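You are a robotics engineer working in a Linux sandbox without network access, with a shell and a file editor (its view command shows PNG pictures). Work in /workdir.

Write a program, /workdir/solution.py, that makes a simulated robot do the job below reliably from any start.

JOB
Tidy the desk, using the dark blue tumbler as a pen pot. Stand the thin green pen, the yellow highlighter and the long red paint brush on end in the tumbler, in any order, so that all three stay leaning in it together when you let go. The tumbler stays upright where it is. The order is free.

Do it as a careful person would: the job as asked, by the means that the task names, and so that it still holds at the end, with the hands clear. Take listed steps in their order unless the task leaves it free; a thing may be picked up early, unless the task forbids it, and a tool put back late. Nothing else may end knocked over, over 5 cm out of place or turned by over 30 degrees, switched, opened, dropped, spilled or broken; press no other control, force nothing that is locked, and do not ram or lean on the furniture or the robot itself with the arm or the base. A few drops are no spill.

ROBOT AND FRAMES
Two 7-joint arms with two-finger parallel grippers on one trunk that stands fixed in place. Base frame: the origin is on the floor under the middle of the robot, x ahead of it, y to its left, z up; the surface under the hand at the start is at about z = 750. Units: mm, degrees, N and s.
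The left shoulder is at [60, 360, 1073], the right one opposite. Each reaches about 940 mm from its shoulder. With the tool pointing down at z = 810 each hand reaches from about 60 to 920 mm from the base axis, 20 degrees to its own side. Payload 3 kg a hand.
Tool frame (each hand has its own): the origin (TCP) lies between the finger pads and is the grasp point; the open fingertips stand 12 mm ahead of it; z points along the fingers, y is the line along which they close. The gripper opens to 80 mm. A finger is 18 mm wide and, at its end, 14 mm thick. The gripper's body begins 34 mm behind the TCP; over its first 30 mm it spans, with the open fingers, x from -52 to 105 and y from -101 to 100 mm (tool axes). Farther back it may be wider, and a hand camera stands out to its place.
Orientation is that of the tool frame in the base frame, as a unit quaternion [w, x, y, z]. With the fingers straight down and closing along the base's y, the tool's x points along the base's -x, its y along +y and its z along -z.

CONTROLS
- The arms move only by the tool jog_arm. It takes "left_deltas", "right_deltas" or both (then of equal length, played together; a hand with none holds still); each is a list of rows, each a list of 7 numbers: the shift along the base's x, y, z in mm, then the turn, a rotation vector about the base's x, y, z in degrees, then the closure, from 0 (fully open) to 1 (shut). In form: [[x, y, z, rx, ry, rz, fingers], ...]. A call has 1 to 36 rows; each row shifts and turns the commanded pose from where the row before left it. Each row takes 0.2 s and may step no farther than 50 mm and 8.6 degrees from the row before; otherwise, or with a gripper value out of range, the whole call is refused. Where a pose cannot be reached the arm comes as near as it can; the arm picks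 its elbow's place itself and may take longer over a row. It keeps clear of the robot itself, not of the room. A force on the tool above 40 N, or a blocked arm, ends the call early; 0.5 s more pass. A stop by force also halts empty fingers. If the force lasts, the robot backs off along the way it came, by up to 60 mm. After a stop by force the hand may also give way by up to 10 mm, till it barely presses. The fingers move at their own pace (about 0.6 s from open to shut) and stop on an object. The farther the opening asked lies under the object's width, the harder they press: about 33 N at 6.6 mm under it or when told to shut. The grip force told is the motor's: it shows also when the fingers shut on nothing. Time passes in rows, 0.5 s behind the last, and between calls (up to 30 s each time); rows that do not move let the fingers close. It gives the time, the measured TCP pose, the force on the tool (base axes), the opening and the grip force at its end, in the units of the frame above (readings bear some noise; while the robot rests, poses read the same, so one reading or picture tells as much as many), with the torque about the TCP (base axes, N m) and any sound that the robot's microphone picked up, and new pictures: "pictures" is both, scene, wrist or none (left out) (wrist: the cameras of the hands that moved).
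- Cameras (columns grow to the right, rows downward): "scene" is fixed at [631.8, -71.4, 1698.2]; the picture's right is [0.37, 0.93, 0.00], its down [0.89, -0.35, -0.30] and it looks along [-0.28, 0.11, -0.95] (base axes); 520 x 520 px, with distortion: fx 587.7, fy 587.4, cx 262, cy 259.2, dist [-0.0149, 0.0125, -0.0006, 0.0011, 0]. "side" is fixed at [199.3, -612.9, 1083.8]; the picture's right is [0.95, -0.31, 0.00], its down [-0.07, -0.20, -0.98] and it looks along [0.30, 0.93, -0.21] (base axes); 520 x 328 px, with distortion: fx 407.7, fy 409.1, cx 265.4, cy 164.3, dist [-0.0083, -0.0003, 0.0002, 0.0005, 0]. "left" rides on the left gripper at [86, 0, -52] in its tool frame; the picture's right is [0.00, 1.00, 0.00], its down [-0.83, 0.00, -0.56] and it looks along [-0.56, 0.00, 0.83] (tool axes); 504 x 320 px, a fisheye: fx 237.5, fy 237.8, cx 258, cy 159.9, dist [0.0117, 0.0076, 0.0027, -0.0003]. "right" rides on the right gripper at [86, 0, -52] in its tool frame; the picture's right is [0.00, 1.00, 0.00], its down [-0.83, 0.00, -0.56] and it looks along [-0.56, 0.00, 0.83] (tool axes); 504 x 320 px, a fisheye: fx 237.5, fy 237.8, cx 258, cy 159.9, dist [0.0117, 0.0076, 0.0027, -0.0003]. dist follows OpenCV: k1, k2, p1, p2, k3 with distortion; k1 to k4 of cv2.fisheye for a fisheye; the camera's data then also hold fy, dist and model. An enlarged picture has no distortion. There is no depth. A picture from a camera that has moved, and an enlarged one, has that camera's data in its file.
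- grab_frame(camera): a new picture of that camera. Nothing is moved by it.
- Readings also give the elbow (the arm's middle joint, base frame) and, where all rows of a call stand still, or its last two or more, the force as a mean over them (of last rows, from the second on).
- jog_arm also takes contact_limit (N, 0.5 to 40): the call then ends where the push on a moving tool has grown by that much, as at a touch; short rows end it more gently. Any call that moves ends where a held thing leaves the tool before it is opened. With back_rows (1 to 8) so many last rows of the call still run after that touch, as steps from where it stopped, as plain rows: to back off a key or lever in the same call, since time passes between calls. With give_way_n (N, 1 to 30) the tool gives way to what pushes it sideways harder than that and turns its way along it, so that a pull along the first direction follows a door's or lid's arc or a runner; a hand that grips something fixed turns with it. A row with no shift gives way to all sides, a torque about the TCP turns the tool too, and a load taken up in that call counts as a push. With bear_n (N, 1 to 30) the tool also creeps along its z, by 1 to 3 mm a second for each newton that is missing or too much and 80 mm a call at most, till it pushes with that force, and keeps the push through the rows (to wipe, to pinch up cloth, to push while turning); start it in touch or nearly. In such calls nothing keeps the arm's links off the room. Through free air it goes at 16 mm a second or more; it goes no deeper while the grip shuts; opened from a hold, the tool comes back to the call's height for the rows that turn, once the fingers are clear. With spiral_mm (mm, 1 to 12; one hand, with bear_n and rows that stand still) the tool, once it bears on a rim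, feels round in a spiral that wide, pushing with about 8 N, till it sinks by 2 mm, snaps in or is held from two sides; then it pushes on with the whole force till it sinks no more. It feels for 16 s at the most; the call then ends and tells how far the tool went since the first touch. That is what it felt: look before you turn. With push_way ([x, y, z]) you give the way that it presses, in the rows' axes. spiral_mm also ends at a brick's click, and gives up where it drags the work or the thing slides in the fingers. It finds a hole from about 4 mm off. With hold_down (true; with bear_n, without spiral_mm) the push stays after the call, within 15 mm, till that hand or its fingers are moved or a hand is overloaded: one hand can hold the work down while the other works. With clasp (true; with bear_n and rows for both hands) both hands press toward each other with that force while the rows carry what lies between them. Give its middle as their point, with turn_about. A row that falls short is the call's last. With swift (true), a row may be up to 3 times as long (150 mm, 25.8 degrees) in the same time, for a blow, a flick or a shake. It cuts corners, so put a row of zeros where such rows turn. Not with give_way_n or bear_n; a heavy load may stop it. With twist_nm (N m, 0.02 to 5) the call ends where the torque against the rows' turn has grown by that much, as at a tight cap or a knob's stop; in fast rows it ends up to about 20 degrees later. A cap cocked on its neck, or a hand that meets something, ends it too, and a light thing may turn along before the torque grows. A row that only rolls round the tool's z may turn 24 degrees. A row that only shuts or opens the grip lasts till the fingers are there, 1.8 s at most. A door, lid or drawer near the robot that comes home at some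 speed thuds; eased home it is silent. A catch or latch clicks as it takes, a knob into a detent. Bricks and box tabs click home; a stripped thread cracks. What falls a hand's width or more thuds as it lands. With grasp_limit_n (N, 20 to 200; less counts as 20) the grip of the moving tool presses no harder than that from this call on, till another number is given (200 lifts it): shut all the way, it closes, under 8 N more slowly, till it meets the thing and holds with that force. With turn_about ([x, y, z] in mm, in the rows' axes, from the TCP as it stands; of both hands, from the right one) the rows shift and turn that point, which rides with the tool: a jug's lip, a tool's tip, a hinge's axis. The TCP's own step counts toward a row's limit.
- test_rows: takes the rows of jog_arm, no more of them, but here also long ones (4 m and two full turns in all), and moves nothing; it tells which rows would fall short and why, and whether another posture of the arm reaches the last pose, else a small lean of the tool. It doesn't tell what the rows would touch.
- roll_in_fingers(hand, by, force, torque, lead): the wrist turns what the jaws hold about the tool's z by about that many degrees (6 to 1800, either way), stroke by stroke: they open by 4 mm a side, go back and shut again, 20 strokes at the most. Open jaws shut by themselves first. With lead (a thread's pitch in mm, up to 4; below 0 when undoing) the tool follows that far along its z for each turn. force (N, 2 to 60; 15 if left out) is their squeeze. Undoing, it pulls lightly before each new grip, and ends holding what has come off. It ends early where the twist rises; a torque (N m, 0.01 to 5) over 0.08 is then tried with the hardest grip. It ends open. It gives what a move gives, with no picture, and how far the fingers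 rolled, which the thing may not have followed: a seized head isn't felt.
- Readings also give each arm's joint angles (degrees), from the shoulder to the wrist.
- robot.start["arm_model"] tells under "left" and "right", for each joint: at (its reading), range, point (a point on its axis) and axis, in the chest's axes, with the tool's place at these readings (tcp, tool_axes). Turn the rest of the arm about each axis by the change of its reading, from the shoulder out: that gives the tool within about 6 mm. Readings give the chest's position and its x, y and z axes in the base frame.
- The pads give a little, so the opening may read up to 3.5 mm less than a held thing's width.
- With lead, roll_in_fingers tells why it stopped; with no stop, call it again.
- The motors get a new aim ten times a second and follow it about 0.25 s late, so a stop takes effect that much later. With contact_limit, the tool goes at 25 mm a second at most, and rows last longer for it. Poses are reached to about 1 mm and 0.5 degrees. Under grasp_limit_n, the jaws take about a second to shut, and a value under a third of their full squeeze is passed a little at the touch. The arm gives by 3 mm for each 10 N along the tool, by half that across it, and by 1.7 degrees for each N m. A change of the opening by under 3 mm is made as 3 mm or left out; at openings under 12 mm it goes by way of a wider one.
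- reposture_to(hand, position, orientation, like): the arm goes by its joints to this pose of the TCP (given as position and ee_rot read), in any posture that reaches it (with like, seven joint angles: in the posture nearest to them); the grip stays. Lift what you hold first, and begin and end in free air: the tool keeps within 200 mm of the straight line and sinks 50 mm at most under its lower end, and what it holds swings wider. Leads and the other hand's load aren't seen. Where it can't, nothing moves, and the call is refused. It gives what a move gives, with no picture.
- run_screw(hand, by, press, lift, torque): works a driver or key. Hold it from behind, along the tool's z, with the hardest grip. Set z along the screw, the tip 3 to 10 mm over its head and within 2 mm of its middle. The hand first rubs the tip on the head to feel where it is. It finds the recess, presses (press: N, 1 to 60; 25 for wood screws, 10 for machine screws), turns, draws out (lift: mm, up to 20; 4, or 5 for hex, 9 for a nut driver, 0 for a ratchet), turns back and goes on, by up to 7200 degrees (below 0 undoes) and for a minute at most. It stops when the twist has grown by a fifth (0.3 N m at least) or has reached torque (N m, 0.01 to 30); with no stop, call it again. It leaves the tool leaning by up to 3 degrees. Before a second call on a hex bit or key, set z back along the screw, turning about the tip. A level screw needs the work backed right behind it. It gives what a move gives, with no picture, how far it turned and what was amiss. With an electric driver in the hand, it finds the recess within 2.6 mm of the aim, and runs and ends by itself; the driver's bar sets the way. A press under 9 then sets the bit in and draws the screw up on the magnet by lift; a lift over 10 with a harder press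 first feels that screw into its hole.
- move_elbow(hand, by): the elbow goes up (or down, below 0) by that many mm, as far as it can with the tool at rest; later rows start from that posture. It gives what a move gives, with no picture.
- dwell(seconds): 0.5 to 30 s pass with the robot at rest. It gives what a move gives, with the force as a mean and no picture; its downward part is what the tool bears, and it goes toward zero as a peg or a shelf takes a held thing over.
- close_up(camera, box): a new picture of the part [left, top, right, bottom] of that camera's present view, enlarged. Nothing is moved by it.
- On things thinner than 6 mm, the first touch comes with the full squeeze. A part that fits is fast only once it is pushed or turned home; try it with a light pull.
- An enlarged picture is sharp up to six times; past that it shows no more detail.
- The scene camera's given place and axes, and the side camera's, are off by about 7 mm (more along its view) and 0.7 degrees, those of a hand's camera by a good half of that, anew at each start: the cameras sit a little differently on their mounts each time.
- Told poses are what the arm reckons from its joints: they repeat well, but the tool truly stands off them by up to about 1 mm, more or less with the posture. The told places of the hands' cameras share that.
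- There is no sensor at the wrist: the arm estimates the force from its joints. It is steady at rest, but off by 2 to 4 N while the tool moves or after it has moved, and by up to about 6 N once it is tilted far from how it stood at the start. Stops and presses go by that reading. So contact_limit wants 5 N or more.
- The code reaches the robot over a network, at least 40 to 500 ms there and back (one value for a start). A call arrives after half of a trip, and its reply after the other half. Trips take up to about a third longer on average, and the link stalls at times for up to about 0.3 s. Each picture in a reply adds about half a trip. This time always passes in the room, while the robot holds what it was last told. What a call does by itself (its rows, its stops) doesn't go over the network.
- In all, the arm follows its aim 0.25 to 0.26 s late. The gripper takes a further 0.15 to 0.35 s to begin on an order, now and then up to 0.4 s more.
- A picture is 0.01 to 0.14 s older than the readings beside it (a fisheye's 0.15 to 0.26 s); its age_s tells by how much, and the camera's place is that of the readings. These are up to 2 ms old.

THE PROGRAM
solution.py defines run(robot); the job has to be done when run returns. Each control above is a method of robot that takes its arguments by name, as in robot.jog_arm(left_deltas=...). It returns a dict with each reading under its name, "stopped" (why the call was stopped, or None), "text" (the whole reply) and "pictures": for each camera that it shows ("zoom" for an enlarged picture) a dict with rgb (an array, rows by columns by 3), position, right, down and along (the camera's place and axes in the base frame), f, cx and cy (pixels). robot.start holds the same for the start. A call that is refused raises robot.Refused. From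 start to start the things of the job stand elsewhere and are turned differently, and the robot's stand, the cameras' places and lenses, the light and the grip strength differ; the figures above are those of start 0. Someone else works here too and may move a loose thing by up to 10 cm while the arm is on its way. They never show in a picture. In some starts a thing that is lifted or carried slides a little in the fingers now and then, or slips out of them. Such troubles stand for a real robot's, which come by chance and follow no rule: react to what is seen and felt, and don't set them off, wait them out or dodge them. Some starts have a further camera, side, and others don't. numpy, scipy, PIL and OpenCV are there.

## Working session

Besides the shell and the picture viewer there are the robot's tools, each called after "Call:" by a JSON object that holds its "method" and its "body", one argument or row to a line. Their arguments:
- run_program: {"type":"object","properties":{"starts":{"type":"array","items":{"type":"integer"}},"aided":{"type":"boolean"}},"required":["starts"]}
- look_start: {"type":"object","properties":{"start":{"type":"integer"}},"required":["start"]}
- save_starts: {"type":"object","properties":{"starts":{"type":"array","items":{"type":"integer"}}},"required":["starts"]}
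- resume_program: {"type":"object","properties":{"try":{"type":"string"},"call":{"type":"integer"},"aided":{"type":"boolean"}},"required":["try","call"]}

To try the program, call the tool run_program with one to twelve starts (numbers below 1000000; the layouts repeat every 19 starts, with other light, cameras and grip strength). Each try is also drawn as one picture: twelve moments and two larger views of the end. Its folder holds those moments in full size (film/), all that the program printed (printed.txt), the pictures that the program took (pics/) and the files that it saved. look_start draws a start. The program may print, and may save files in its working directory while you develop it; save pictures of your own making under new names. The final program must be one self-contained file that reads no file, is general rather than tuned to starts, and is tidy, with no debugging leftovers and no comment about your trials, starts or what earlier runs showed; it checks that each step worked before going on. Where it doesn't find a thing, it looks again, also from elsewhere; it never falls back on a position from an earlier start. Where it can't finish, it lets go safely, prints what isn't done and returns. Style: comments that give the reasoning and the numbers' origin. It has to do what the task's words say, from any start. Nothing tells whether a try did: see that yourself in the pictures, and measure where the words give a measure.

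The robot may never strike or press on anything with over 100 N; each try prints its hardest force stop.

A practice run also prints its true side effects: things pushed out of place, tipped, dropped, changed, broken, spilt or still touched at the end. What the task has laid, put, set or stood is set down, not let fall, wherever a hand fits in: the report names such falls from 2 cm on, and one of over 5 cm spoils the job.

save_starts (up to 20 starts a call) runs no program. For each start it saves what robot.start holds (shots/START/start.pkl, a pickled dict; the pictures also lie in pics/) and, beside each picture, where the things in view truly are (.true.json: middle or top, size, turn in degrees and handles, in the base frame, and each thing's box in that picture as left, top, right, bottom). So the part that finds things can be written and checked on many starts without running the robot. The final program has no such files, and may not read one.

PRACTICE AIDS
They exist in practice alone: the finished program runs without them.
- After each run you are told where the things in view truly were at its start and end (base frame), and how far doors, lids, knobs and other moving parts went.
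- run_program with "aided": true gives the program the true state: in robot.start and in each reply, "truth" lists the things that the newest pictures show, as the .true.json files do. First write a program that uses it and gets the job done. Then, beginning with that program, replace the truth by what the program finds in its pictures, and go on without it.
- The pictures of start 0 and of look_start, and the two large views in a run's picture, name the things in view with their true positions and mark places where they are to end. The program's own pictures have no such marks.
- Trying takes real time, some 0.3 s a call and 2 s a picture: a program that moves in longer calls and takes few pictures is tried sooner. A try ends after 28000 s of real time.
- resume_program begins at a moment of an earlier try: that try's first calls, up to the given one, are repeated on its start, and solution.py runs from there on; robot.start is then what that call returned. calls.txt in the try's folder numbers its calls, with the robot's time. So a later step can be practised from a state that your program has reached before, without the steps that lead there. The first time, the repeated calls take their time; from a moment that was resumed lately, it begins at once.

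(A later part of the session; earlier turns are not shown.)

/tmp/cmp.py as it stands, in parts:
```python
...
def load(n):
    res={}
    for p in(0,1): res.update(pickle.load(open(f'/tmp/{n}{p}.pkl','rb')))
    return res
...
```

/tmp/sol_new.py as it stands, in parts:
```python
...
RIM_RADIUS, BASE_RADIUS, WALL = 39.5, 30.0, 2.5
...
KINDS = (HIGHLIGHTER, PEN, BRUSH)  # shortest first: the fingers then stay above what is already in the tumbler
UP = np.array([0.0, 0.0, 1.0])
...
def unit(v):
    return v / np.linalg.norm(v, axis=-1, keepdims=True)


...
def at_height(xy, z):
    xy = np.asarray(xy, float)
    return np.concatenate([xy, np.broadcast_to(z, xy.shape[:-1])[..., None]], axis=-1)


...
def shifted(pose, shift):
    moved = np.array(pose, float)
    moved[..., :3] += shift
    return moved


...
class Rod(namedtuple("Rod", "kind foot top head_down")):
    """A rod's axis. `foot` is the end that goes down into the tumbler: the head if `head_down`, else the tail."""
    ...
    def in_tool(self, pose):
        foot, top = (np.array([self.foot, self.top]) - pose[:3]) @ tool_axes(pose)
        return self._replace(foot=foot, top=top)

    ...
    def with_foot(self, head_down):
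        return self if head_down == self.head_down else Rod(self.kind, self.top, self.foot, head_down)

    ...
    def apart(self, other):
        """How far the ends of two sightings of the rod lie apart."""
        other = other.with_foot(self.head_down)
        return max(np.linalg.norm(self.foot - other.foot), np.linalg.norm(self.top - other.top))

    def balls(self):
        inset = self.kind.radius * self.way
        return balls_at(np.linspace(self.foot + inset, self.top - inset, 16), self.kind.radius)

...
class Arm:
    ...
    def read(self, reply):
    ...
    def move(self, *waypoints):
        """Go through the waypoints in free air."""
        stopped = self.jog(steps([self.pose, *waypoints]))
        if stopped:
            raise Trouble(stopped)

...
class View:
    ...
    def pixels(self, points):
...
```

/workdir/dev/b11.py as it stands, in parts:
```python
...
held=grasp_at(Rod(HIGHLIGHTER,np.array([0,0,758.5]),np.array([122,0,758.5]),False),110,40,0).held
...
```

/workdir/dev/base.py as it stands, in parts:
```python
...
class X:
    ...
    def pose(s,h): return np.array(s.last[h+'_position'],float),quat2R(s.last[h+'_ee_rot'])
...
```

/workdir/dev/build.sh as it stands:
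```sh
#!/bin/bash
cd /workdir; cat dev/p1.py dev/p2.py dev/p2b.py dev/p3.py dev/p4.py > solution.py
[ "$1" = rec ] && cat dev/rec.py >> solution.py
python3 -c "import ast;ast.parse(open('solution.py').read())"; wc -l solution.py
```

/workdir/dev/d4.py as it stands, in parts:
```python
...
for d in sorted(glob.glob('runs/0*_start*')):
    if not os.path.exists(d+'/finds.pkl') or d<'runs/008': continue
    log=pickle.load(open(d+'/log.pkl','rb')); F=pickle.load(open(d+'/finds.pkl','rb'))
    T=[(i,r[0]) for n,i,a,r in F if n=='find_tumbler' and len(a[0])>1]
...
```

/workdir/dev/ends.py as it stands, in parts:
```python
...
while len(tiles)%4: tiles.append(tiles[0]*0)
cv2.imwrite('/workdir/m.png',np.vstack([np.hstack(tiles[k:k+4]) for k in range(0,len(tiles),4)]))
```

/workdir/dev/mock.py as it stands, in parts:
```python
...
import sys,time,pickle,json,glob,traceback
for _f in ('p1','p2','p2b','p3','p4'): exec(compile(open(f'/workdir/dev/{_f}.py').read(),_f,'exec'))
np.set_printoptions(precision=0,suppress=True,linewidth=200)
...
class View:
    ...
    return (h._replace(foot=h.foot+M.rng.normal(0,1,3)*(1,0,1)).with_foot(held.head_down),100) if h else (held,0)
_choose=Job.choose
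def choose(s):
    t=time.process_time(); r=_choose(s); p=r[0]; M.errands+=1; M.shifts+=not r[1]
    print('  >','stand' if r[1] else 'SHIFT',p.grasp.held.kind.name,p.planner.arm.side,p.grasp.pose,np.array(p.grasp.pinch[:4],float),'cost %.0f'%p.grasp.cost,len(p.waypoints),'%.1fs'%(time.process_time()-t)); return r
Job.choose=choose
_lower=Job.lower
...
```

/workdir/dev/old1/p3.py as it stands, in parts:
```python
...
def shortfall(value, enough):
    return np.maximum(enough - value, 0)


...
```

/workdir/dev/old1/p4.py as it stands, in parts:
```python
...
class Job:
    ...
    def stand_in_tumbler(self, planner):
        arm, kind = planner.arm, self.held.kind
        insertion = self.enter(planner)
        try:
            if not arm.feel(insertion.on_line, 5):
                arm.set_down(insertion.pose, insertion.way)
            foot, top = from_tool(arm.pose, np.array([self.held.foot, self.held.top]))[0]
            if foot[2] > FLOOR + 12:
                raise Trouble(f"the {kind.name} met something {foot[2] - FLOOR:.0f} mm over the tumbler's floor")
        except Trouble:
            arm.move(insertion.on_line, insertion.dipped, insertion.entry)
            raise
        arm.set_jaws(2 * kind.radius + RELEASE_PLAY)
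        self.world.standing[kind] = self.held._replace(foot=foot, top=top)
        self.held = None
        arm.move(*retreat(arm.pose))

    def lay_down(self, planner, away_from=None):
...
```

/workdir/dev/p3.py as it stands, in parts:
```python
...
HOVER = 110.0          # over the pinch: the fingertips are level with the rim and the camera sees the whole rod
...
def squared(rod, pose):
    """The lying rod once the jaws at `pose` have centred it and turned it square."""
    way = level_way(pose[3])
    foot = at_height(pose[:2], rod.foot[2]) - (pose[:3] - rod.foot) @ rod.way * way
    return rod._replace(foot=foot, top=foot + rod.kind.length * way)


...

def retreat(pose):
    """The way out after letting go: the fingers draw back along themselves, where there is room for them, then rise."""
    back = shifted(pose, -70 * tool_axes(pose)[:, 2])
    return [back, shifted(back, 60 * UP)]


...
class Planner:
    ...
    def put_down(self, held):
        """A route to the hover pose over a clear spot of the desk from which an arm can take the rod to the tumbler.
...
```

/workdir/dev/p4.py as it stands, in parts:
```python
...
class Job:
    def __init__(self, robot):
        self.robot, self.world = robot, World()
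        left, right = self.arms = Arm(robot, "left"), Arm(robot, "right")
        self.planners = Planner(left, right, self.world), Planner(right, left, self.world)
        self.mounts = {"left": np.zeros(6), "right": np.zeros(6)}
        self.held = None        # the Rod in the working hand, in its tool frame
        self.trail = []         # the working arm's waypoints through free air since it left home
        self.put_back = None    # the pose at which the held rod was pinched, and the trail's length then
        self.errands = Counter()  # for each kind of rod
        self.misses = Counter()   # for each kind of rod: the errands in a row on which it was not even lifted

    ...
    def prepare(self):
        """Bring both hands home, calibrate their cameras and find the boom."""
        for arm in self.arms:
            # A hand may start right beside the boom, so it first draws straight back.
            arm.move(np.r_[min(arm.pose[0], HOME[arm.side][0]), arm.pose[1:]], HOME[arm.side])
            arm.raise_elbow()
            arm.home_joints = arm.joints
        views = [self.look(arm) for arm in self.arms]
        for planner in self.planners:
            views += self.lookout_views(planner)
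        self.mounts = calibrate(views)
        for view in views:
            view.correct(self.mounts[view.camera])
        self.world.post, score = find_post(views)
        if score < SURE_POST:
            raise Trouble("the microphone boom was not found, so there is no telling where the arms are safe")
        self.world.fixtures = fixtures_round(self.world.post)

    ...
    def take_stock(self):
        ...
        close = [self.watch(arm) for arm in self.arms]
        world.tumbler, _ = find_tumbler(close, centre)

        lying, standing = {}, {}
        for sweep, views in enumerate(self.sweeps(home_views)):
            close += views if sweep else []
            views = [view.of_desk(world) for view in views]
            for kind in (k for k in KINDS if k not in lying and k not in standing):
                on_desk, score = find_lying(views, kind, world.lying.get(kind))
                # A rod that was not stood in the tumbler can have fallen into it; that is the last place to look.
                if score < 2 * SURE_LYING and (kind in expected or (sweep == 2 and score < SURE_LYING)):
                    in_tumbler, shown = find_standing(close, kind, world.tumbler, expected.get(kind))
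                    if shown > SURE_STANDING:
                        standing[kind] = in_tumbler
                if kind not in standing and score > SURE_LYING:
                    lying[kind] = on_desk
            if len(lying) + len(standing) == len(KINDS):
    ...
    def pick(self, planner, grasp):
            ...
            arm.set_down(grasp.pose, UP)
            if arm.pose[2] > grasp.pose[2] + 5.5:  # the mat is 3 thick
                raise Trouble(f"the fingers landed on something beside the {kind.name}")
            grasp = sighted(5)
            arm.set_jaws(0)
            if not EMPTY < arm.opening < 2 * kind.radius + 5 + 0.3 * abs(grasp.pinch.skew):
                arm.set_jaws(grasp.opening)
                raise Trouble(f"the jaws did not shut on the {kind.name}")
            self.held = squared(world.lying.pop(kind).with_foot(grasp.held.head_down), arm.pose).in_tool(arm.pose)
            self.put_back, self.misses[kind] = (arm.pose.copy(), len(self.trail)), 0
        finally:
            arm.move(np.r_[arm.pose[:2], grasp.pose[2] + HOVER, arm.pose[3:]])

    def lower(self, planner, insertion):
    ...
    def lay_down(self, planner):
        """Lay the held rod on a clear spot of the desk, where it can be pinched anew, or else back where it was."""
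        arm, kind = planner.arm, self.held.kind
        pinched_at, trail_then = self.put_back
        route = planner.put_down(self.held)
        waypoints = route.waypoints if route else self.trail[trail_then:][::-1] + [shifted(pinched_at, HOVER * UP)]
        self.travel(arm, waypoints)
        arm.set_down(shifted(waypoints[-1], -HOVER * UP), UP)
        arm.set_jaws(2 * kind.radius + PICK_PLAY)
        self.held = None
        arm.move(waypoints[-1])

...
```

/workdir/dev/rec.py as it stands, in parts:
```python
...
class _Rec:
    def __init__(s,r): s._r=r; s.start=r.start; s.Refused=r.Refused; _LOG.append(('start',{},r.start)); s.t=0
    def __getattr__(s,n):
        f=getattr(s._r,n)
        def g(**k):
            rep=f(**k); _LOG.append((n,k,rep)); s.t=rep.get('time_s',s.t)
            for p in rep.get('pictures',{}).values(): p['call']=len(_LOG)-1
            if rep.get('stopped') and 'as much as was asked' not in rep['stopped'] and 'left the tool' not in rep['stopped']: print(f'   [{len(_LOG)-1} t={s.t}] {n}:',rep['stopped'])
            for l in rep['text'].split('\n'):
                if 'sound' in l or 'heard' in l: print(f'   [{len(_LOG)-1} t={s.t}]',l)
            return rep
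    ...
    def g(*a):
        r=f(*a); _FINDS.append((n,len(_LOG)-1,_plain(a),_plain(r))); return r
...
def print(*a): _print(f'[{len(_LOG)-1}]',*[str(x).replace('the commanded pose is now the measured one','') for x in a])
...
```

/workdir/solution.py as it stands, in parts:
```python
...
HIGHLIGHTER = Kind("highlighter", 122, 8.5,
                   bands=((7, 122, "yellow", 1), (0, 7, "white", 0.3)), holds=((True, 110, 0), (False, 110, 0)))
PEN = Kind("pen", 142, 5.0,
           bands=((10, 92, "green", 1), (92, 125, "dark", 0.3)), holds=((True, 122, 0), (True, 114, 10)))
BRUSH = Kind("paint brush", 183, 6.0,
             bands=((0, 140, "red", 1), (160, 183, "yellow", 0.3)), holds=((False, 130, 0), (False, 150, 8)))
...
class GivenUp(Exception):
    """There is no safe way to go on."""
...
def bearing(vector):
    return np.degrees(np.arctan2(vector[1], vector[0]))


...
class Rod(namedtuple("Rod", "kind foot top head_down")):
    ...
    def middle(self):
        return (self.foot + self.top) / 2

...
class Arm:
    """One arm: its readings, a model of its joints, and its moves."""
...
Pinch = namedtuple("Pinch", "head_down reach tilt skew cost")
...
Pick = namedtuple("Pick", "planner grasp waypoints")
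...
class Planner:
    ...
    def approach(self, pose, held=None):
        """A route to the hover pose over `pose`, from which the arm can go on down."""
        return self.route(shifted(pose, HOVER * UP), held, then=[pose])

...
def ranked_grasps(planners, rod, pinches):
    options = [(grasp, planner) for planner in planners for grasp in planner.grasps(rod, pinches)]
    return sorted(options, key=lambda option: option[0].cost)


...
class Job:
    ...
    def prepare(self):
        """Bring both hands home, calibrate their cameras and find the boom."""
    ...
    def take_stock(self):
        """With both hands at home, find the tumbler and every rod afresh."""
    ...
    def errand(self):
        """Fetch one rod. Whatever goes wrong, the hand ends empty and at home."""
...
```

```bash
cd /workdir; python3 - <<'EOF'
p=open('dev/p3.py').read()
p=p.replace('''def retreat(pose):''','''def sidestep(rod, tumbler):
    """The shift that takes a lying rod out from under the tumbler's flaring wall, which it would scrape on its way up."""
    offsets = rod.balls()[:, :2] - tumbler
    nearest = min(offsets, key=np.linalg.norm)
    return at_height(unit(nearest) * shortfall(np.linalg.norm(nearest), RIM_RADIUS + rod.kind.radius + 4), 0)


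def retreat(pose):''')
p=p.replace('''    """The shift that takes a lying rod out from under the tumbler's flaring wall, which it would scrape on its way up."""
    offsets = rod.balls()[:, :2] - tumbler
    nearest = min(offsets, key=np.linalg.norm)
''','''    """The shift that takes a lying rod out from under the tumbler's flaring wall, so that it can be lifted past it."""
    nearest = min(rod.balls()[:, :2] - tumbler, key=np.linalg.norm)
''')
open('dev/p3.py','w').write(p)
p=open('dev/p4.py').read()
old='''            self.held = squared(world.lying.pop(kind).with_foot(grasp.held.head_down), arm.pose).in_tool(arm.pose)
            self.put_back, self.misses[kind] = (arm.pose.copy(), len(self.trail)), 0
        finally:
            arm.move(np.r_[arm.pose[:2], grasp.pose[2] + HOVER, arm.pose[3:]])
'''
new='''        except Trouble:
            arm.move(np.r_[arm.pose[:2], grasp.pose[2] + HOVER, arm.pose[3:]])
            raise
        rod = squared(world.lying.pop(kind).with_foot(grasp.held.head_down), arm.pose)
        lifted = shifted(arm.pose, HOVER * UP + sidestep(rod, world.tumbler))
        self.held, self.put_back, self.misses[kind] = rod.in_tool(arm.pose), (lifted, len(self.trail)), 0
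        arm.move(lifted)
'''
assert old in p; p=p.replace(old,new)
old='''        pinched_at, trail_then = self.put_back
        route = planner.put_down(self.held)
        waypoints = route.waypoints if route else self.trail[trail_then:][::-1] + [shifted(pinched_at, HOVER * UP)]
'''
new='''        lifted, trail_then = self.put_back
        route = planner.put_down(self.held)
        waypoints = route.waypoints if route else self.trail[trail_then:][::-1] + [lifted]
'''
assert old in p; p=p.replace(old,new)
p=p.replace("# the pose at which the held rod was pinched, and the trail's length then","# the pose to which the held rod was first lifted, and the trail's length then")
open('dev/p4.py','w').write(p)
EOF
awk 'length>120{print FILENAME": "FNR}' dev/p[1-4]*.py; sed -n 40,75p runs/026_start7610/calls.txt | tr '\n' ';'; sed -n 75,125p runs/026_start7610/calls.txt | tr '\n' ';'; ls runs/026_start7610/pics | tr '\n' ' '
```

```text
40 61.5 s grab_frame;41 63.6 s jog_arm;42 64.8 s dwell;43 65.0 s close_up;44 66.6 s jog_arm;45 67.8 s dwell;46 68.1 s close_up;47 70.6 s test_rows;48 71.4 s test_rows;49 71.8 s test_rows;50 72.5 s test_rows;51 72.8 s test_rows;52 73.6 s test_rows;53 73.9 s test_rows;54 74.8 s test_rows;55 76.3 s jog_arm;56 80.8 s jog_arm;57 82.0 s dwell;58 82.2 s grab_frame;59 83.8 s jog_arm;60 88.1 s jog_arm;61 89.3 s dwell;62 89.5 s grab_frame;63 91.7 s jog_arm;64 92.7 s jog_arm;65 92.9 s test_rows;66 97.4 s jog_arm;67 98.9 s jog_arm;68 100.1 s dwell;69 100.3 s grab_frame;70 101.6 s dwell;71 101.9 s grab_frame;72 103.9 s jog_arm;73 105.1 s dwell;74 105.3 s close_up;75 106.6 s dwell;75 106.6 s dwell;76 106.8 s close_up;77 109.1 s test_rows;78 109.9 s test_rows;79 110.2 s test_rows;80 110.9 s test_rows;81 111.2 s test_rows;82 111.9 s test_rows;83 112.2 s test_rows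;84 113.0 s test_rows;85 114.5 s jog_arm;86 119.2 s jog_arm;87 120.4 s dwell;88 120.6 s grab_frame;89 122.2 s jog_arm;90 126.5 s jog_arm;91 127.7 s dwell;92 127.9 s grab_frame;93 129.5 s jog_arm;94 130.8 s jog_arm;95 134.5 s jog_arm;96 135.4 s jog_arm;97 136.6 s dwell;98 136.8 s grab_frame;99 138.8 s jog_arm;100 140.3 s jog_arm;101 141.2 s jog_arm;102 141.5 s test_rows;103 145.8 s jog_arm;104 147.5 s jog_arm;105 148.7 s dwell;106 148.9 s grab_frame;107 150.2 s dwell;108 150.4 s grab_frame;109 152.5 s jog_arm;110 153.7 s dwell;111 153.9 s close_up;112 155.2 s dwell;113 155.4 s close_up;114 159.0 s test_rows;115 159.8 s test_rows;116 160.5 s test_rows;117 161.3 s test_rows;118 161.6 s test_rows;119 162.4 s test_rows;120 162.6 s test_rows;121 163.5 s test_rows;122 165.7 s jog_arm;123 170.1 s jog_arm;124 171.3 s dwell;125 171.4 s grab_frame;000_left.json 000_left.png 000_right.json 000_right.png 000_scene.json 000_scene.png 000_side.json 000_side.png 008_left.json 008_left.png 010_right.json 010_right.png 015_left.json 015_left.png 020_left.json 020_left.png 025_left.json 025_left.png 032_right.json 032_right.png 037_right.json 037_right.png 042_right.json 042_right.png 047_left.json 047_left.png 049_right.json 049_right.png 052_zoom.json 052_zoom.png 056_zoom.json 056_zoom.png 071_left.json 071_left.png 076_left.json 076_left.png 084_left.json 084_left.png 086_right.json 086_right.png 090_zoom.json 090_zoom.png 092_zoom.json 092_zoom.png 106_left.json 106_left.png 111_left.json 111_left.png 118_left.json 118_left.png 127_left.json 127_left.png 129_right.json 129_right.png 133_zoom.json 133_zoom.png 135_zoom.json 135_zoom.png 149_left.json 149_left.png 153_left.json 153_left.png 160_left.json 160_left.png 165_zoom.json 165_zoom.png 167_left.json 167_left.png 175_zoom.json 175_zoom.png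 177_left.json 177_left.png 180_zoom.json 180_zoom.png 182_left.json 182_left.png 198_left.json 198_left.png 200_right.json 200_right.png 203_zoom.json 203_zoom.png 205_zoom.json 205_zoom.png 
```

```bash
cd /workdir; dev/build.sh rec; head -5 runs/024_start5703/calls.txt; tail -20 runs/024_start5703/solution.py | head -5
```

```text
1609 solution.py
1 3.8 s jog_arm
2 4.8 s move_elbow
3 8.4 s jog_arm
4 9.6 s move_elbow
5 10.6 s dwell
def run(robot):
    s = robot.start
    for k in ("time_s", "right_position", "right_ee_rot", "right_joint angles", "right_elbow", "right_opening"):
        print(k, s[k])
    robot.grab_frame(camera="left")
```

Call:
{"method": "resume_program", "body": {
  "try": "026_start7610",
  "call": 104
}}

```text
start 7610: the program crashed; ended at 207 s after 42 calls; force stops 0; side effects: none; picture: runs/027_start7610/film.png
truly, at the start (base frame, mm): pen middle [426.0, 40.0, 755.0], turned 15.0 degrees; travel tumbler middle [559.0, 23.0, 808.0], turned -73.0 degrees; highlighter middle [421.0, -67.0, 758.0], turned -152.0 degrees; paint brush middle [473.0, 170.0, 756.0], turned 8.0 degrees; lower boom arm middle [700.0, -206.0, 1029.0], turned to -0.0 degrees (shut -25.0, open 20.0); microphone middle [700.0, 497.0, 1174.0], turned to -0.0 degrees (shut -35.0, open 35.0); upper boom arm middle [698.0, 82.0, 1251.0], turned to -0.0 degrees (shut -20.0, open 45.0); boom swivel middle [700.0, -215.0, 806.0], turned to -0.0 degrees (shut -20.0, open 75.0); mouse wheel middle [545.0, 416.0, 784.0], turned to 0.0 degrees (shut 0.0, open 360.0); knotted sock middle [699.0, -211.0, 780.0]; computer mouse middle [515.0, 412.0, 773.0], turned -82.0 degrees; black keyboard plus key middle [557.0, 573.0, 774.0], slid to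 -0.0 (shut 0.0, open 4.0); black keyboard number pad minus key middle [576.0, 574.0, 774.0], slid to -0.0 (shut 0.0, open 4.0); black keyboard calc key middle [538.0, 573.0, 774.0], slid to -0.0 (shut 0.0, open 4.0); black keyboard rec key middle [595.0, 574.0, 774.0], slid to -0.0 (shut 0.0, open 4.0); black keyboard number pad enter key middle [519.0, 572.0, 774.0], slid to -0.0 (shut 0.0, open 4.0)
truly, at the end (base frame, mm): pen middle [426.0, 40.0, 755.0], turned 15.0 degrees; travel tumbler middle [559.0, 23.0, 808.0], turned -73.0 degrees; highlighter middle [404.0, 5.0, 758.0], turned -158.0 degrees; paint brush middle [473.0, 170.0, 756.0], turned 8.0 degrees; lower boom arm middle [700.0, -206.0, 1029.0], turned to -0.0 degrees (shut -25.0, open 20.0); microphone middle [700.0, 497.0, 1174.0], turned to -0.0 degrees (shut -35.0, open 35.0); mouse wheel middle [545.0, 416.0, 784.0], turned to 0.0 degrees (shut 0.0, open 360.0); computer mouse middle [515.0, 412.0, 773.0], turned -82.0 degrees; black keyboard mute key middle [500.0, 572.0, 774.0], slid to -0.0 (shut 0.0, open 4.0); black keyboard number pad enter key middle [519.0, 572.0, 774.0], slid to -0.0 (shut 0.0, open 4.0); black keyboard number pad dot key middle [500.0, 591.0, 774.0], slid to -0.0 (shut 0.0, open 4.0); black keyboard calc key middle [538.0, 573.0, 774.0], slid to -0.0 (shut 0.0, open 4.0); black keyboard number pad three key middle [519.0, 591.0, 774.0], slid to -0.0 (shut 0.0, open 4.0); black keyboard plus key middle [557.0, 573.0, 774.0], slid to -0.0 (shut 0.0, open 4.0); black keyboard number pad zero key middle [499.0, 610.0, 774.0], slid to -0.0 (shut 0.0, open 4.0); black keyboard number pad six key middle [538.0, 592.0, 774.0], slid to -0.0 (shut 0.0, open 4.0)
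truly, parts that move: lower boom arm turns from -25 (shut) to 20 (open) degrees: -0 at the start, -0 to -0 on the way, -0 at the end; microphone turns from -35 (shut) to 35 (open) degrees: -0 at the start, -0 to -0 on the way, -0 at the end; upper boom arm turns from -20 (shut) to 45 (open) degrees: -0 at the start, -0 to -0 on the way, -0 at the end; boom swivel turns from -20 (shut) to 75 (open) degrees: -0 at the start, -0 to -0 on the way, -0 at the end; mouse wheel turns from 0 (shut) to 360 (open) degrees: 0 at the start, 0 to 0 on the way, 0 at the end; black keyboard plus key slides from 0 (shut) to 4 (open) mm: -0 at the start, -0 to -0 on the way, -0 at the end; black keyboard number pad minus key slides from 0 (shut) to 4 (open) mm: -0 at the start, -0 to -0 on the way, -0 at the end; black keyboard calc key slides from 0 (shut) to 4 (open) mm: -0 at the start, -0 to -0 on the way, -0 at the end
cpu 4.8
Traceback (most recent call last):
  File "solution.py", line 1601, in run
    try: _run(r)
         ~~~~^^^
  File "solution.py", line 1558, in run
    job.tidy()
    ~~~~~~~~^^
  File "solution.py", line 1545, in tidy
    self.take_stock()
    ~~~~~~~~~~~~~~~^^
  File "solution.py", line 1310, in take_stock
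    close = [self.watch(arm) for arm in self.arms]
             ~~~~~~~~~~^^^^^
  File "solution.py", line 1260, in watch
    return self.look(arm, np.arctan(150 / np.linalg.norm(sight)))
           ~~~~~~~~~^^^^^^^^^^^^^^^^^^^^^^^^^^^^^^^^^^^^^^^^^^^^^
  File "solution.py", line 1240, in look
    lens = self.robot.start["pictures"][arm.side]
           ~~~~~~~~~~~~~~~~~~~~~~~~~~~~^^^^^^^^^^
KeyError: 'left'
```

```bash
cd /workdir; python3 - <<'EOF'
p=open('dev/rec.py').read()
p=p.replace("    def __init__(s,r): s._r=r; s.start=r.start;","    def __init__(s,r):\n        if 'left' not in r.start.get('pictures',{}) or 'right' not in r.start['pictures']: r.start['pictures']={h:r.grab_frame(camera=h)['pictures'][h] for h in('left','right')}\n        s._r=r; s.start=r.start;")
p+='''_choose=Job.choose
def _ch(s):
    r=_choose(s); g=r[0].grasp; print('  >','stand' if r[1] else 'SHIFT',g.held.kind.name,r[0].planner.arm.side,np.round(g.pose).tolist(),np.round(np.array(g.pinch,float)).tolist(),'cost %.0f'%g.cost); return r
Job.choose=_ch
'''
open('dev/rec.py','w').write(p)
EOF
dev/build.sh rec
```

```text
1615 solution.py
```

Call:
{"method": "resume_program", "body": {
  "try": "026_start7610",
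  "call": 104
}}

```text
start 7610: the program ran to its end; ended at 558 s after 297 calls; force stops 0; side effects: none; picture: runs/028_start7610/film.png
truly, at the start (base frame, mm): pen middle [426.0, 40.0, 755.0], turned 15.0 degrees; travel tumbler middle [559.0, 23.0, 808.0], turned -73.0 degrees; highlighter middle [421.0, -67.0, 758.0], turned -152.0 degrees; paint brush middle [473.0, 170.0, 756.0], turned 8.0 degrees; lower boom arm middle [700.0, -206.0, 1029.0], turned to -0.0 degrees (shut -25.0, open 20.0); microphone middle [700.0, 497.0, 1174.0], turned to -0.0 degrees (shut -35.0, open 35.0); upper boom arm middle [698.0, 82.0, 1251.0], turned to -0.0 degrees (shut -20.0, open 45.0); boom swivel middle [700.0, -215.0, 806.0], turned to -0.0 degrees (shut -20.0, open 75.0); mouse wheel middle [545.0, 416.0, 784.0], turned to 0.0 degrees (shut 0.0, open 360.0); knotted sock middle [699.0, -211.0, 780.0]; computer mouse middle [515.0, 412.0, 773.0], turned -82.0 degrees; black keyboard plus key middle [557.0, 573.0, 774.0], slid to -0.0 (shut 0.0, open 4.0); black keyboard number pad minus key middle [576.0, 574.0, 774.0], slid to -0.0 (shut 0.0, open 4.0); black keyboard calc key middle [538.0, 573.0, 774.0], slid to -0.0 (shut 0.0, open 4.0); black keyboard rec key middle [595.0, 574.0, 774.0], slid to -0.0 (shut 0.0, open 4.0); black keyboard number pad enter key middle [519.0, 572.0, 774.0], slid to -0.0 (shut 0.0, open 4.0)
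truly, at the end (base frame, mm): pen middle [548.0, 30.0, 818.0], turned -92.0 degrees; travel tumbler middle [559.0, 23.0, 808.0], turned -73.0 degrees; highlighter middle [566.0, 35.0, 815.0], turned 59.0 degrees; paint brush middle [540.0, 17.0, 840.0], turned 168.0 degrees; lower boom arm middle [700.0, -206.0, 1029.0], turned to -0.0 degrees (shut -25.0, open 20.0); microphone middle [700.0, 497.0, 1174.0], turned to -0.0 degrees (shut -35.0, open 35.0); mouse wheel middle [545.0, 416.0, 784.0], turned to 0.0 degrees (shut 0.0, open 360.0); computer mouse middle [515.0, 412.0, 773.0], turned -82.0 degrees; black keyboard mute key middle [500.0, 572.0, 774.0], slid to -0.0 (shut 0.0, open 4.0); black keyboard number pad enter key middle [519.0, 572.0, 774.0], slid to -0.0 (shut 0.0, open 4.0); black keyboard number pad dot key middle [500.0, 591.0, 774.0], slid to -0.0 (shut 0.0, open 4.0); black keyboard calc key middle [538.0, 573.0, 774.0], slid to -0.0 (shut 0.0, open 4.0); black keyboard number pad three key middle [519.0, 591.0, 774.0], slid to -0.0 (shut 0.0, open 4.0); black keyboard plus key middle [557.0, 573.0, 774.0], slid to -0.0 (shut 0.0, open 4.0); black keyboard number pad zero key middle [499.0, 610.0, 774.0], slid to -0.0 (shut 0.0, open 4.0); black keyboard number pad six key middle [538.0, 592.0, 774.0], slid to -0.0 (shut 0.0, open 4.0)
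truly, parts that move: lower boom arm turns from -25 (shut) to 20 (open) degrees: -0 at the start, -0 to -0 on the way, -0 at the end; microphone turns from -35 (shut) to 35 (open) degrees: -0 at the start, -0 to -0 on the way, -0 at the end; upper boom arm turns from -20 (shut) to 45 (open) degrees: -0 at the start, -0 to -0 on the way, -0 at the end; boom swivel turns from -20 (shut) to 75 (open) degrees: -0 at the start, -0 to -0 on the way, -0 at the end; mouse wheel turns from 0 (shut) to 360 (open) degrees: 0 at the start, 0 to 0 on the way, 0 at the end; black keyboard plus key slides from 0 (shut) to 4 (open) mm: -0 at the start, -0 to -0 on the way, -0 at the end; black keyboard number pad minus key slides from 0 (shut) to 4 (open) mm: -0 at the start, -0 to -0 on the way, -0 at the end; black keyboard calc key slides from 0 (shut) to 4 (open) mm: -0 at the start, -0 to -0 on the way, -0 at the end
[46] shifting highlighter [405.   7.] -159
[48]   > SHIFT highlighter left [356.0, -12.0, 762.0, -159.0, 0.0, 0.0] [0.0, 114.0, 0.0, 0.0, 16.0, 11.0] cost 24
[93]   > stand highlighter right [419.0, -25.0, 765.0, 150.0, 0.0, 40.0] [0.0, 110.0, 40.0, 0.0, 16.0, 0.0] cost 2
[155]   > stand pen right [378.0, 27.0, 765.0, 197.0, 0.0, 40.0] [1.0, 122.0, 40.0, 0.0, 16.0, 0.0] cost 0
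[222]   > stand paint brush right [511.0, 176.0, 765.0, 8.0, 0.0, 30.0] [0.0, 130.0, 30.0, 0.0, 16.0, 5.0] cost 5
[295] Done: all three stand in the tumbler.
cpu 53.3
```

View /workdir/runs/028_start7610/film.png

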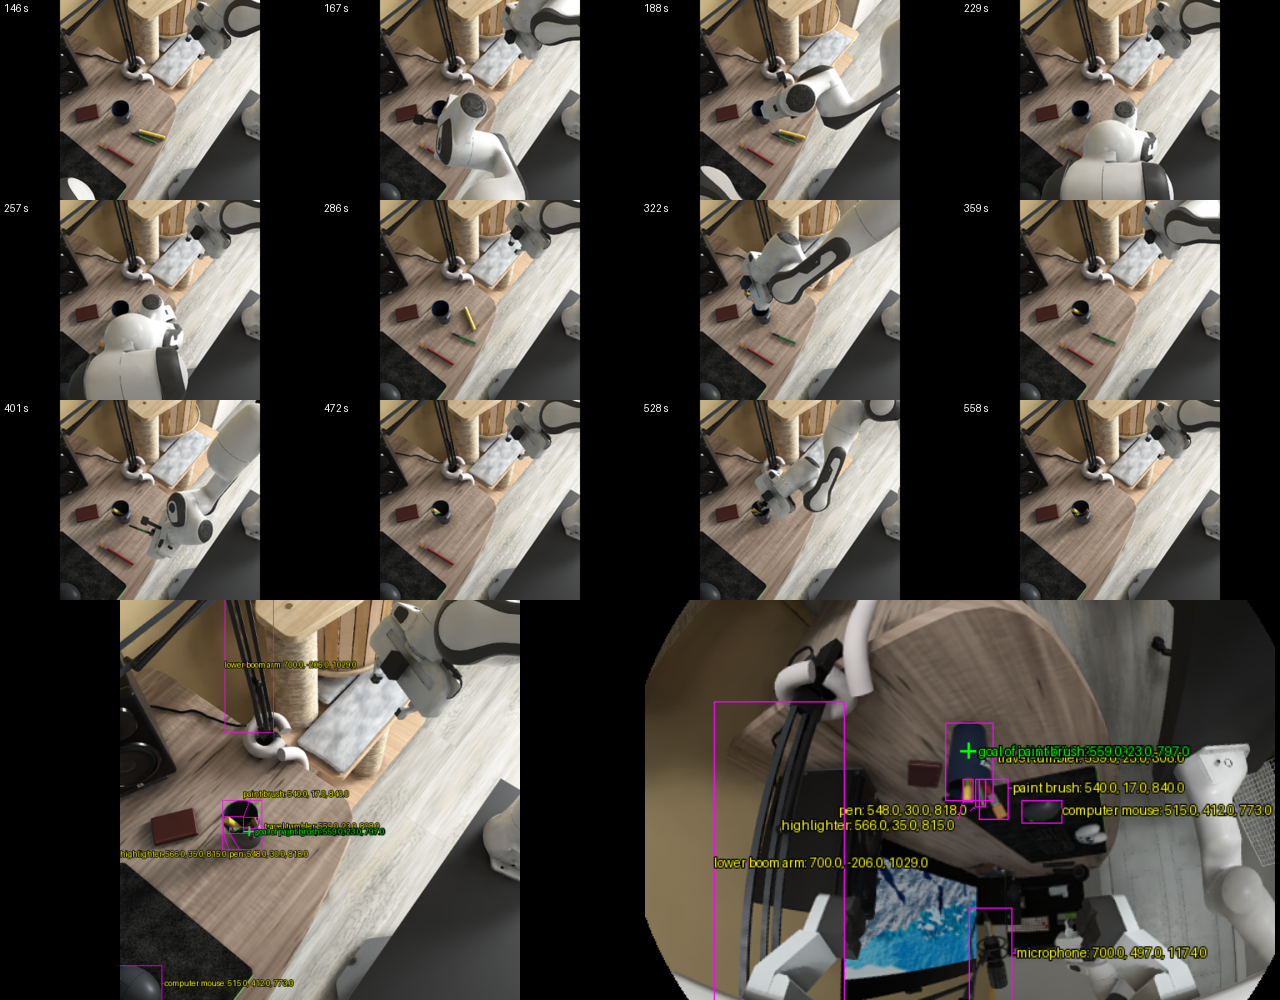

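```bash
cd /workdir; cat > dev/force.py <<'EOF'
_LISTS=[[(PEN,True,8,0,0,7),(PEN,True,8,40,0,16),(BRUSH,True,8,0,0,7),(BRUSH,False,8,40,0,7),(HIGHLIGHTER,True,8,40,0,7),(BRUSH,True,8,40,15,16)],
        [(PEN,False,134,40,0,7),(BRUSH,False,175,40,0,16),(HIGHLIGHTER,False,8,20,-30,7),(PEN,False,8,40,30,7),(BRUSH,False,8,-24,0,7),(PEN,True,8,-24,-15,16)]]
def tidy(s):
    s.prepare(); s.take_stock()
    todo=_LISTS[int(s.world.post[0]>675)]
    for kind,*pinch in todo:
        if kind not in s.world.lying: print('lost',kind.name); continue
        def ch():
            rod=s.world.lying[kind]
            for grasp,planner in ranked_grasps(s.planners,rod,[Pinch(*pinch,0)]):
                route=planner.approach(grasp.pose)
                if route and route.end.put_down(grasp.held):
                    print('  > force',kind.name,pinch,planner.arm.side,np.round(grasp.pose).tolist()); return Pick(planner,grasp,route.waypoints),False
            raise GivenUp('no way')
        s.choose=ch
        try: s.errand()
        except GivenUp as e: print('skip',kind.name,pinch,e); continue
        s.take_stock(); print('    now',[(k.name[:3],np.round(r.middle[:2]).tolist(),round(bearing(r.way))) for k,r in s.world.lying.items()])
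Job.tidy=tidy
_sj=Arm.set_jaws
def sj(s,o):
    _sj(s,o)
    if o==0: print('    shut to',s.opening)
Arm.set_jaws=sj
_ld=Job.lay_down
def ld(s,p):
    a=p.arm; sd=a.set_down
    def f(goal,way): sd(goal,way); print('    set down',round(a.pose[2]-goal[2],1),'mm over the planned height, opening',a.opening)
    a.set_down=f
    try: _ld(s,p)
    finally: del a.set_down
Job.lay_down=ld
EOF
dev/build.sh rec; cat dev/force.py >> solution.py
```

```text
1615 solution.py
```

Call:
{"method": "run_program", "body": {
  "starts": [9504,9510]
}}

```text
start 9504: the program ran to its end; ended at 245 s after 153 calls; force stops 0; side effects: none; picture: runs/029_start9504/film.png
truly, at the start (base frame, mm): pen middle [352.0, -6.0, 755.0], turned -121.0 degrees; travel tumbler middle [523.0, 51.0, 808.0], turned 140.0 degrees; highlighter middle [537.0, -72.0, 758.0], turned 145.0 degrees; paint brush middle [372.0, 130.0, 756.0], turned 0.0 degrees; lower boom arm middle [650.0, -206.0, 1029.0], turned to -0.0 degrees (shut -25.0, open 20.0); upper boom arm middle [648.0, 82.0, 1251.0], turned to -0.0 degrees (shut -20.0, open 45.0); microphone middle [650.0, 497.0, 1174.0], turned to -0.0 degrees (shut -35.0, open 35.0); boom swivel middle [650.0, -215.0, 806.0], turned to -0.0 degrees (shut -20.0, open 75.0); knotted sock middle [649.0, -211.0, 780.0]; mouse wheel middle [495.0, 416.0, 784.0], turned to 0.0 degrees (shut 0.0, open 360.0); studio speaker middle [888.0, 45.0, 930.0], turned -115.0 degrees; knotted sock middle [563.0, -227.0, 696.0]
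truly, at the end (base frame, mm): pen middle [352.0, -6.0, 755.0], turned -121.0 degrees; travel tumbler middle [523.0, 51.0, 808.0], turned 140.0 degrees; highlighter middle [537.0, -72.0, 758.0], turned 145.0 degrees; paint brush middle [372.0, 130.0, 756.0], turned 0.0 degrees; lower boom arm middle [650.0, -206.0, 1029.0], turned to -0.0 degrees (shut -25.0, open 20.0); microphone middle [650.0, 497.0, 1174.0], turned to -0.0 degrees (shut -35.0, open 35.0); mouse wheel middle [495.0, 416.0, 784.0], turned to 0.0 degrees (shut 0.0, open 360.0); computer mouse middle [465.0, 412.0, 773.0], turned -82.0 degrees; black keyboard mute key middle [450.0, 572.0, 774.0], slid to -0.0 (shut 0.0, open 4.0); black keyboard number pad enter key middle [469.0, 572.0, 774.0], slid to -0.0 (shut 0.0, open 4.0); black keyboard calc key middle [488.0, 573.0, 774.0], slid to -0.0 (shut 0.0, open 4.0); boom swivel middle [650.0, -215.0, 806.0], turned to -0.0 degrees (shut -20.0, open 75.0); black keyboard number pad dot key middle [450.0, 591.0, 774.0], slid to -0.0 (shut 0.0, open 4.0); black keyboard plus key middle [507.0, 573.0, 774.0], slid to -0.0 (shut 0.0, open 4.0); black keyboard number pad three key middle [469.0, 591.0, 774.0], slid to -0.0 (shut 0.0, open 4.0); black keyboard number pad minus key middle [526.0, 574.0, 774.0], slid to -0.0 (shut 0.0, open 4.0)
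truly, parts that move: lower boom arm turns from -25 (shut) to 20 (open) degrees: -0 at the start, -0 to -0 on the way, -0 at the end; upper boom arm turns from -20 (shut) to 45 (open) degrees: -0 at the start, -0 to -0 on the way, -0 at the end; microphone turns from -35 (shut) to 35 (open) degrees: -0 at the start, -0 to -0 on the way, -0 at the end; boom swivel turns from -20 (shut) to 75 (open) degrees: -0 at the start, -0 to -0 on the way, -0 at the end; mouse wheel turns from 0 (shut) to 360 (open) degrees: 0 at the start, 0 to 0 on the way, 0 at the end; black keyboard mute key slides from 0 (shut) to 4 (open) mm: -0 at the start, -0 to -0 on the way, -0 at the end; black keyboard number pad enter key slides from 0 (shut) to 4 (open) mm: -0 at the start, -0 to -0 on the way, -0 at the end; black keyboard calc key slides from 0 (shut) to 4 (open) mm: -0 at the start, -0 to -0 on the way, -0 at the end
[48]   > force pen [True, 8, 0, 0, 7] left [319.0, -61.0, 762.0, 59.0, 0.0, 0.0]
[65] Fetching the pen: the pen is not where it was seen
[79]     now [('hig', [535.0, -73.0], 144), ('pen', [352.0, -7.0], -121), ('pai', [371.0, 129.0], 0)]
[81]   > force pen [True, 8, 40, 0, 16] left [319.0, -61.0, 765.0, 59.0, 0.0, 40.0]
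[90] Fetching the pen: the pen is not where it was seen
[103]     now [('hig', [535.0, -73.0], 145), ('pen', [352.0, -8.0], -121), ('pai', [371.0, 129.0], 0)]
[103] skip paint brush [True, 8, 0, 0, 7] no way
[105]   > force paint brush [False, 8, 40, 0, 7] left [287.0, 128.0, 765.0, 0.0, 0.0, 40.0]
[114] Fetching the paint brush: the paint brush is not where it was seen
[129]     now [('hig', [535.0, -73.0], 144), ('pen', [352.0, -7.0], -121), ('pai', [371.0, 129.0], 0)]
[129] skip highlighter [True, 8, 40, 0, 7] no way
[131]   > force paint brush [True, 8, 40, 15, 16] left [454.0, 129.0, 765.0, -165.0, 0.0, 40.0]
[140] Fetching the paint brush: the paint brush is not where it was seen
[153]     now [('hig', [535.0, -73.0], 144), ('pen', [352.0, -7.0], -121), ('pai', [371.0, 129.0], 0)]
[153] Not done; not seen standing in the tumbler: highlighter, pen, paint brush
cpu 36.4

start 9510: the program ran to its end; ended at 257 s after 164 calls; force stops 0; side effects: none; picture: runs/029_start9510/film.png
truly, at the start (base frame, mm): pen middle [426.0, 40.0, 755.0], turned 15.0 degrees; travel tumbler middle [559.0, 23.0, 808.0], turned -73.0 degrees; highlighter middle [421.0, -67.0, 758.0], turned -152.0 degrees; paint brush middle [472.0, 170.0, 756.0], turned 8.0 degrees; lower boom arm middle [700.0, -206.0, 1029.0], turned to -0.0 degrees (shut -25.0, open 20.0); upper boom arm middle [698.0, 82.0, 1251.0], turned to -0.0 degrees (shut -20.0, open 45.0); microphone middle [700.0, 497.0, 1174.0], turned to -0.0 degrees (shut -35.0, open 35.0); boom swivel middle [700.0, -215.0, 806.0], turned to -0.0 degrees (shut -20.0, open 75.0); knotted sock middle [699.0, -211.0, 780.0]; mouse wheel middle [545.0, 416.0, 784.0], turned to 0.0 degrees (shut 0.0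, open 360.0); computer mouse middle [515.0, 412.0, 773.0], turned -82.0 degrees; knotted sock middle [613.0, -227.0, 696.0]
truly, at the end (base frame, mm): pen middle [426.0, 40.0, 755.0], turned 15.0 degrees; travel tumbler middle [559.0, 23.0, 808.0], turned -73.0 degrees; highlighter middle [499.0, -120.0, 758.0], turned -151.0 degrees; paint brush middle [489.0, 152.0, 756.0], turned 29.0 degrees; lower boom arm middle [700.0, -206.0, 1029.0], turned to -0.0 degrees (shut -25.0, open 20.0); microphone middle [700.0, 497.0, 1174.0], turned to -0.0 degrees (shut -35.0, open 35.0); mouse wheel middle [545.0, 416.0, 784.0], turned to 0.0 degrees (shut 0.0, open 360.0); computer mouse middle [515.0, 412.0, 773.0], turned -82.0 degrees; black keyboard mute key middle [500.0, 572.0, 774.0], slid to -0.0 (shut 0.0, open 4.0); black keyboard number pad enter key middle [519.0, 572.0, 774.0], slid to -0.0 (shut 0.0, open 4.0); black keyboard number pad dot key middle [499.0, 591.0, 774.0], slid to -0.0 (shut 0.0, open 4.0); black keyboard calc key middle [538.0, 573.0, 774.0], slid to -0.0 (shut 0.0, open 4.0); black keyboard number pad three key middle [518.0, 591.0, 774.0], slid to -0.0 (shut 0.0, open 4.0); black keyboard plus key middle [557.0, 573.0, 774.0], slid to -0.0 (shut 0.0, open 4.0); black keyboard number pad zero key middle [499.0, 610.0, 774.0], slid to -0.0 (shut 0.0, open 4.0); black keyboard number pad six key middle [537.0, 592.0, 774.0], slid to -0.0 (shut 0.0, open 4.0)
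truly, parts that move: lower boom arm turns from -25 (shut) to 20 (open) degrees: -0 at the start, -0 to -0 on the way, -0 at the end; upper boom arm turns from -20 (shut) to 45 (open) degrees: -0 at the start, -0 to -0 on the way, -0 at the end; microphone turns from -35 (shut) to 35 (open) degrees: -0 at the start, -0 to -0 on the way, -0 at the end; boom swivel turns from -20 (shut) to 75 (open) degrees: -0 at the start, -0 to -0 on the way, -0 at the end; mouse wheel turns from 0 (shut) to 360 (open) degrees: 0 at the start, 0 to 0 on the way, 0 at the end; black keyboard mute key slides from 0 (shut) to 4 (open) mm: -0 at the start, -0 to -0 on the way, -0 at the end; black keyboard number pad enter key slides from 0 (shut) to 4 (open) mm: -0 at the start, -0 to -0 on the way, -0 at the end; black keyboard number pad dot key slides from 0 (shut) to 4 (open) mm: -0 at the start, -0 to -0 on the way, -0 at the end
[46] skip pen [False, 134, 40, 0, 7] no way
[48]   > force paint brush [False, 175, 40, 0, 16] left [553.0, 179.0, 765.0, 8.0, 0.0, 40.0]
[63]     shut to 15.1
[69]     set down -0.1 mm over the planned height, opening 15.1
[83]     now [('hig', [420.0, -69.0], -152), ('pen', [424.0, 39.0], 16), ('pai', [488.0, 148.0], 30)]
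[85]   > force highlighter [False, 8, 20, -30, 7] left [467.0, -45.0, 764.0, -182.0, 0.0, 20.0]
[94] Fetching the highlighter: the highlighter is not where it was seen
[107]     now [('hig', [497.0, -122.0], -152), ('pen', [424.0, 39.0], 16), ('pai', [488.0, 148.0], 30)]
[109]   > force pen [False, 8, 40, 30, 7] left [364.0, 22.0, 765.0, 46.0, 0.0, 40.0]
[124] Fetching the pen: the pen is not where it was seen
[137]     now [('hig', [498.0, -122.0], -152), ('pen', [424.0, 39.0], 16), ('pai', [488.0, 148.0], 30)]
[139]   > force paint brush [False, 8, -24, 0, 7] left [415.0, 107.0, 765.0, 30.0, 0.0, -24.0]
[150] Fetching the paint brush: the paint brush is not where it was seen
[164]     now [('hig', [497.0, -123.0], -152), ('pen', [425.0, 39.0], 16), ('pai', [488.0, 148.0], 30)]
[164] skip pen [True, 8, -24, -15, 16] no way
[164] Not done; not seen standing in the tumbler: highlighter, pen, paint brush
cpu 41.4
```

```bash
cd /workdir; cat > dev/d12.py <<'EOF'
import sys,pickle
for _f in ('p1','p2','p2b','p3','p4'): exec(open(f'/workdir/dev/{_f}.py').read())
np.set_printoptions(precision=1,suppress=True,linewidth=200)
K={k.name:k for k in KINDS}; tiles=[]
for d in sys.argv[1:]:
    L=pickle.load(open(d+'/log.pkl','rb')); F=pickle.load(open(d+'/finds.pkl','rb'))
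    mounts=[f[3] for f in F if f[0]=='calibrate'][0]
    for n,call,a,r in F:
        if n=='find_lying' and len(a[0])==1:
            before=Rod(K[a[2][1]],*a[2][2:]); got=Rod(K[r[0][1]],*r[0][2:]); c=a[0][0][1]; (cam,pic),=L[c][2]['pictures'].items()
            print(d[-4:],call,before.kind.name,'z',L[c-1][2][cam+'_position'][2],'score %.2f apart %.1f'%(r[1],got.apart(before)),got.middle-before.middle,round(bearing(got.way)-bearing(before.way)))
            if r[1]<0.3 or got.apart(before)>5:
                pic=dict(pic,rgb=cv2.imdecode(pic['rgb'],1)); v=View(cam,pic,mounts[cam]); im=pic['rgb'][...,::-1].copy()
                hid=np.unpackbits(a[0][0][2]).reshape(im.shape[:2])>0; edge=cv2.morphologyEx(hid.astype(np.uint8),cv2.MORPH_GRADIENT,np.ones((2,2)))>0; im[edge]=(255,0,255)
                for rod,col in((before,(255,255,0)),(got,(0,0,255))):
                    for p in v.pixels(np.linspace(rod.foot,rod.top,8)): cv2.circle(im,tuple(int(x) for x in p),2,col,-1)
                cv2.putText(im,f'{d[-4:]} {call}',(5,15),0,.5,(0,255,255)); tiles.append(im)
if tiles:
    while len(tiles)%3: tiles.append(tiles[0]*0)
    cv2.imwrite('/workdir/m.png',np.vstack([np.hstack(tiles[i:i+3]) for i in range(0,len(tiles),3)]))
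EOF
python3 dev/d12.py runs/029_start9504 runs/029_start9510
```

```text
9504 54 pen z 871.9 score 0.85 apart 2.7 [-0.4  2.2  0. ] 0
9504 58 pen z 785.9 score 0.64 apart 1.9 [-0.5 -1.8  0. ] 0
9504 64 pen z 762.9 score 0.29 apart 3.3 [-0.9 -1.8  0. ] 2
9504 85 pen z 875.1 score 0.62 apart 2.3 [-2.3 -0.5  0. ] 0
9504 89 pen z 788.9 score 0.00 apart 259.5 [ 197.  -124.5    0. ] -22
9504 109 paint brush z 875.7 score 0.59 apart 11.1 [-11.    0.9   0. ] -1
9504 113 paint brush z 789.0 score 0.24 apart 9.5 [5.9 3.5 0. ] 3
9504 135 paint brush z 875.3 score 0.43 apart 0.5 [0.  0.1 0. ] 0
9504 139 paint brush z 788.3 score 0.13 apart 339.8 [ 307.3 -102.6    0. ] -49
9510 52 paint brush z 874.3 score 0.82 apart 1.3 [1.3 0.5 0. ] 0
9510 56 paint brush z 788.9 score 0.75 apart 0.5 [0.1 0.5 0. ] 0
9510 62 paint brush z 766.6 score 0.63 apart 0.1 [-0.1  0.   0. ] 0
9510 89 highlighter z 874.3 score 0.61 apart 2.6 [0.4 2.6 0. ] 0
9510 93 highlighter z 787.9 score 0.74 apart 94.0 [ 76.9 -50.4   0. ] -2
9510 113 pen z 875.8 score 0.66 apart 4.8 [-1.5  1.9  0. ] 2
9510 117 pen z 788.6 score 0.48 apart 7.6 [-5.3 -2.8  0. ] -3
9510 123 pen z 766.1 score 0.28 apart 2.9 [ 0.3 -1.3  0. ] -1
9510 145 paint brush z 874.9 score 0.78 apart 2.3 [0.8 2.2 0. ] 0
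9510 149 paint brush z 788.1 score 0.20 apart 4.1 [3.4 2.1 0. ] -1
```

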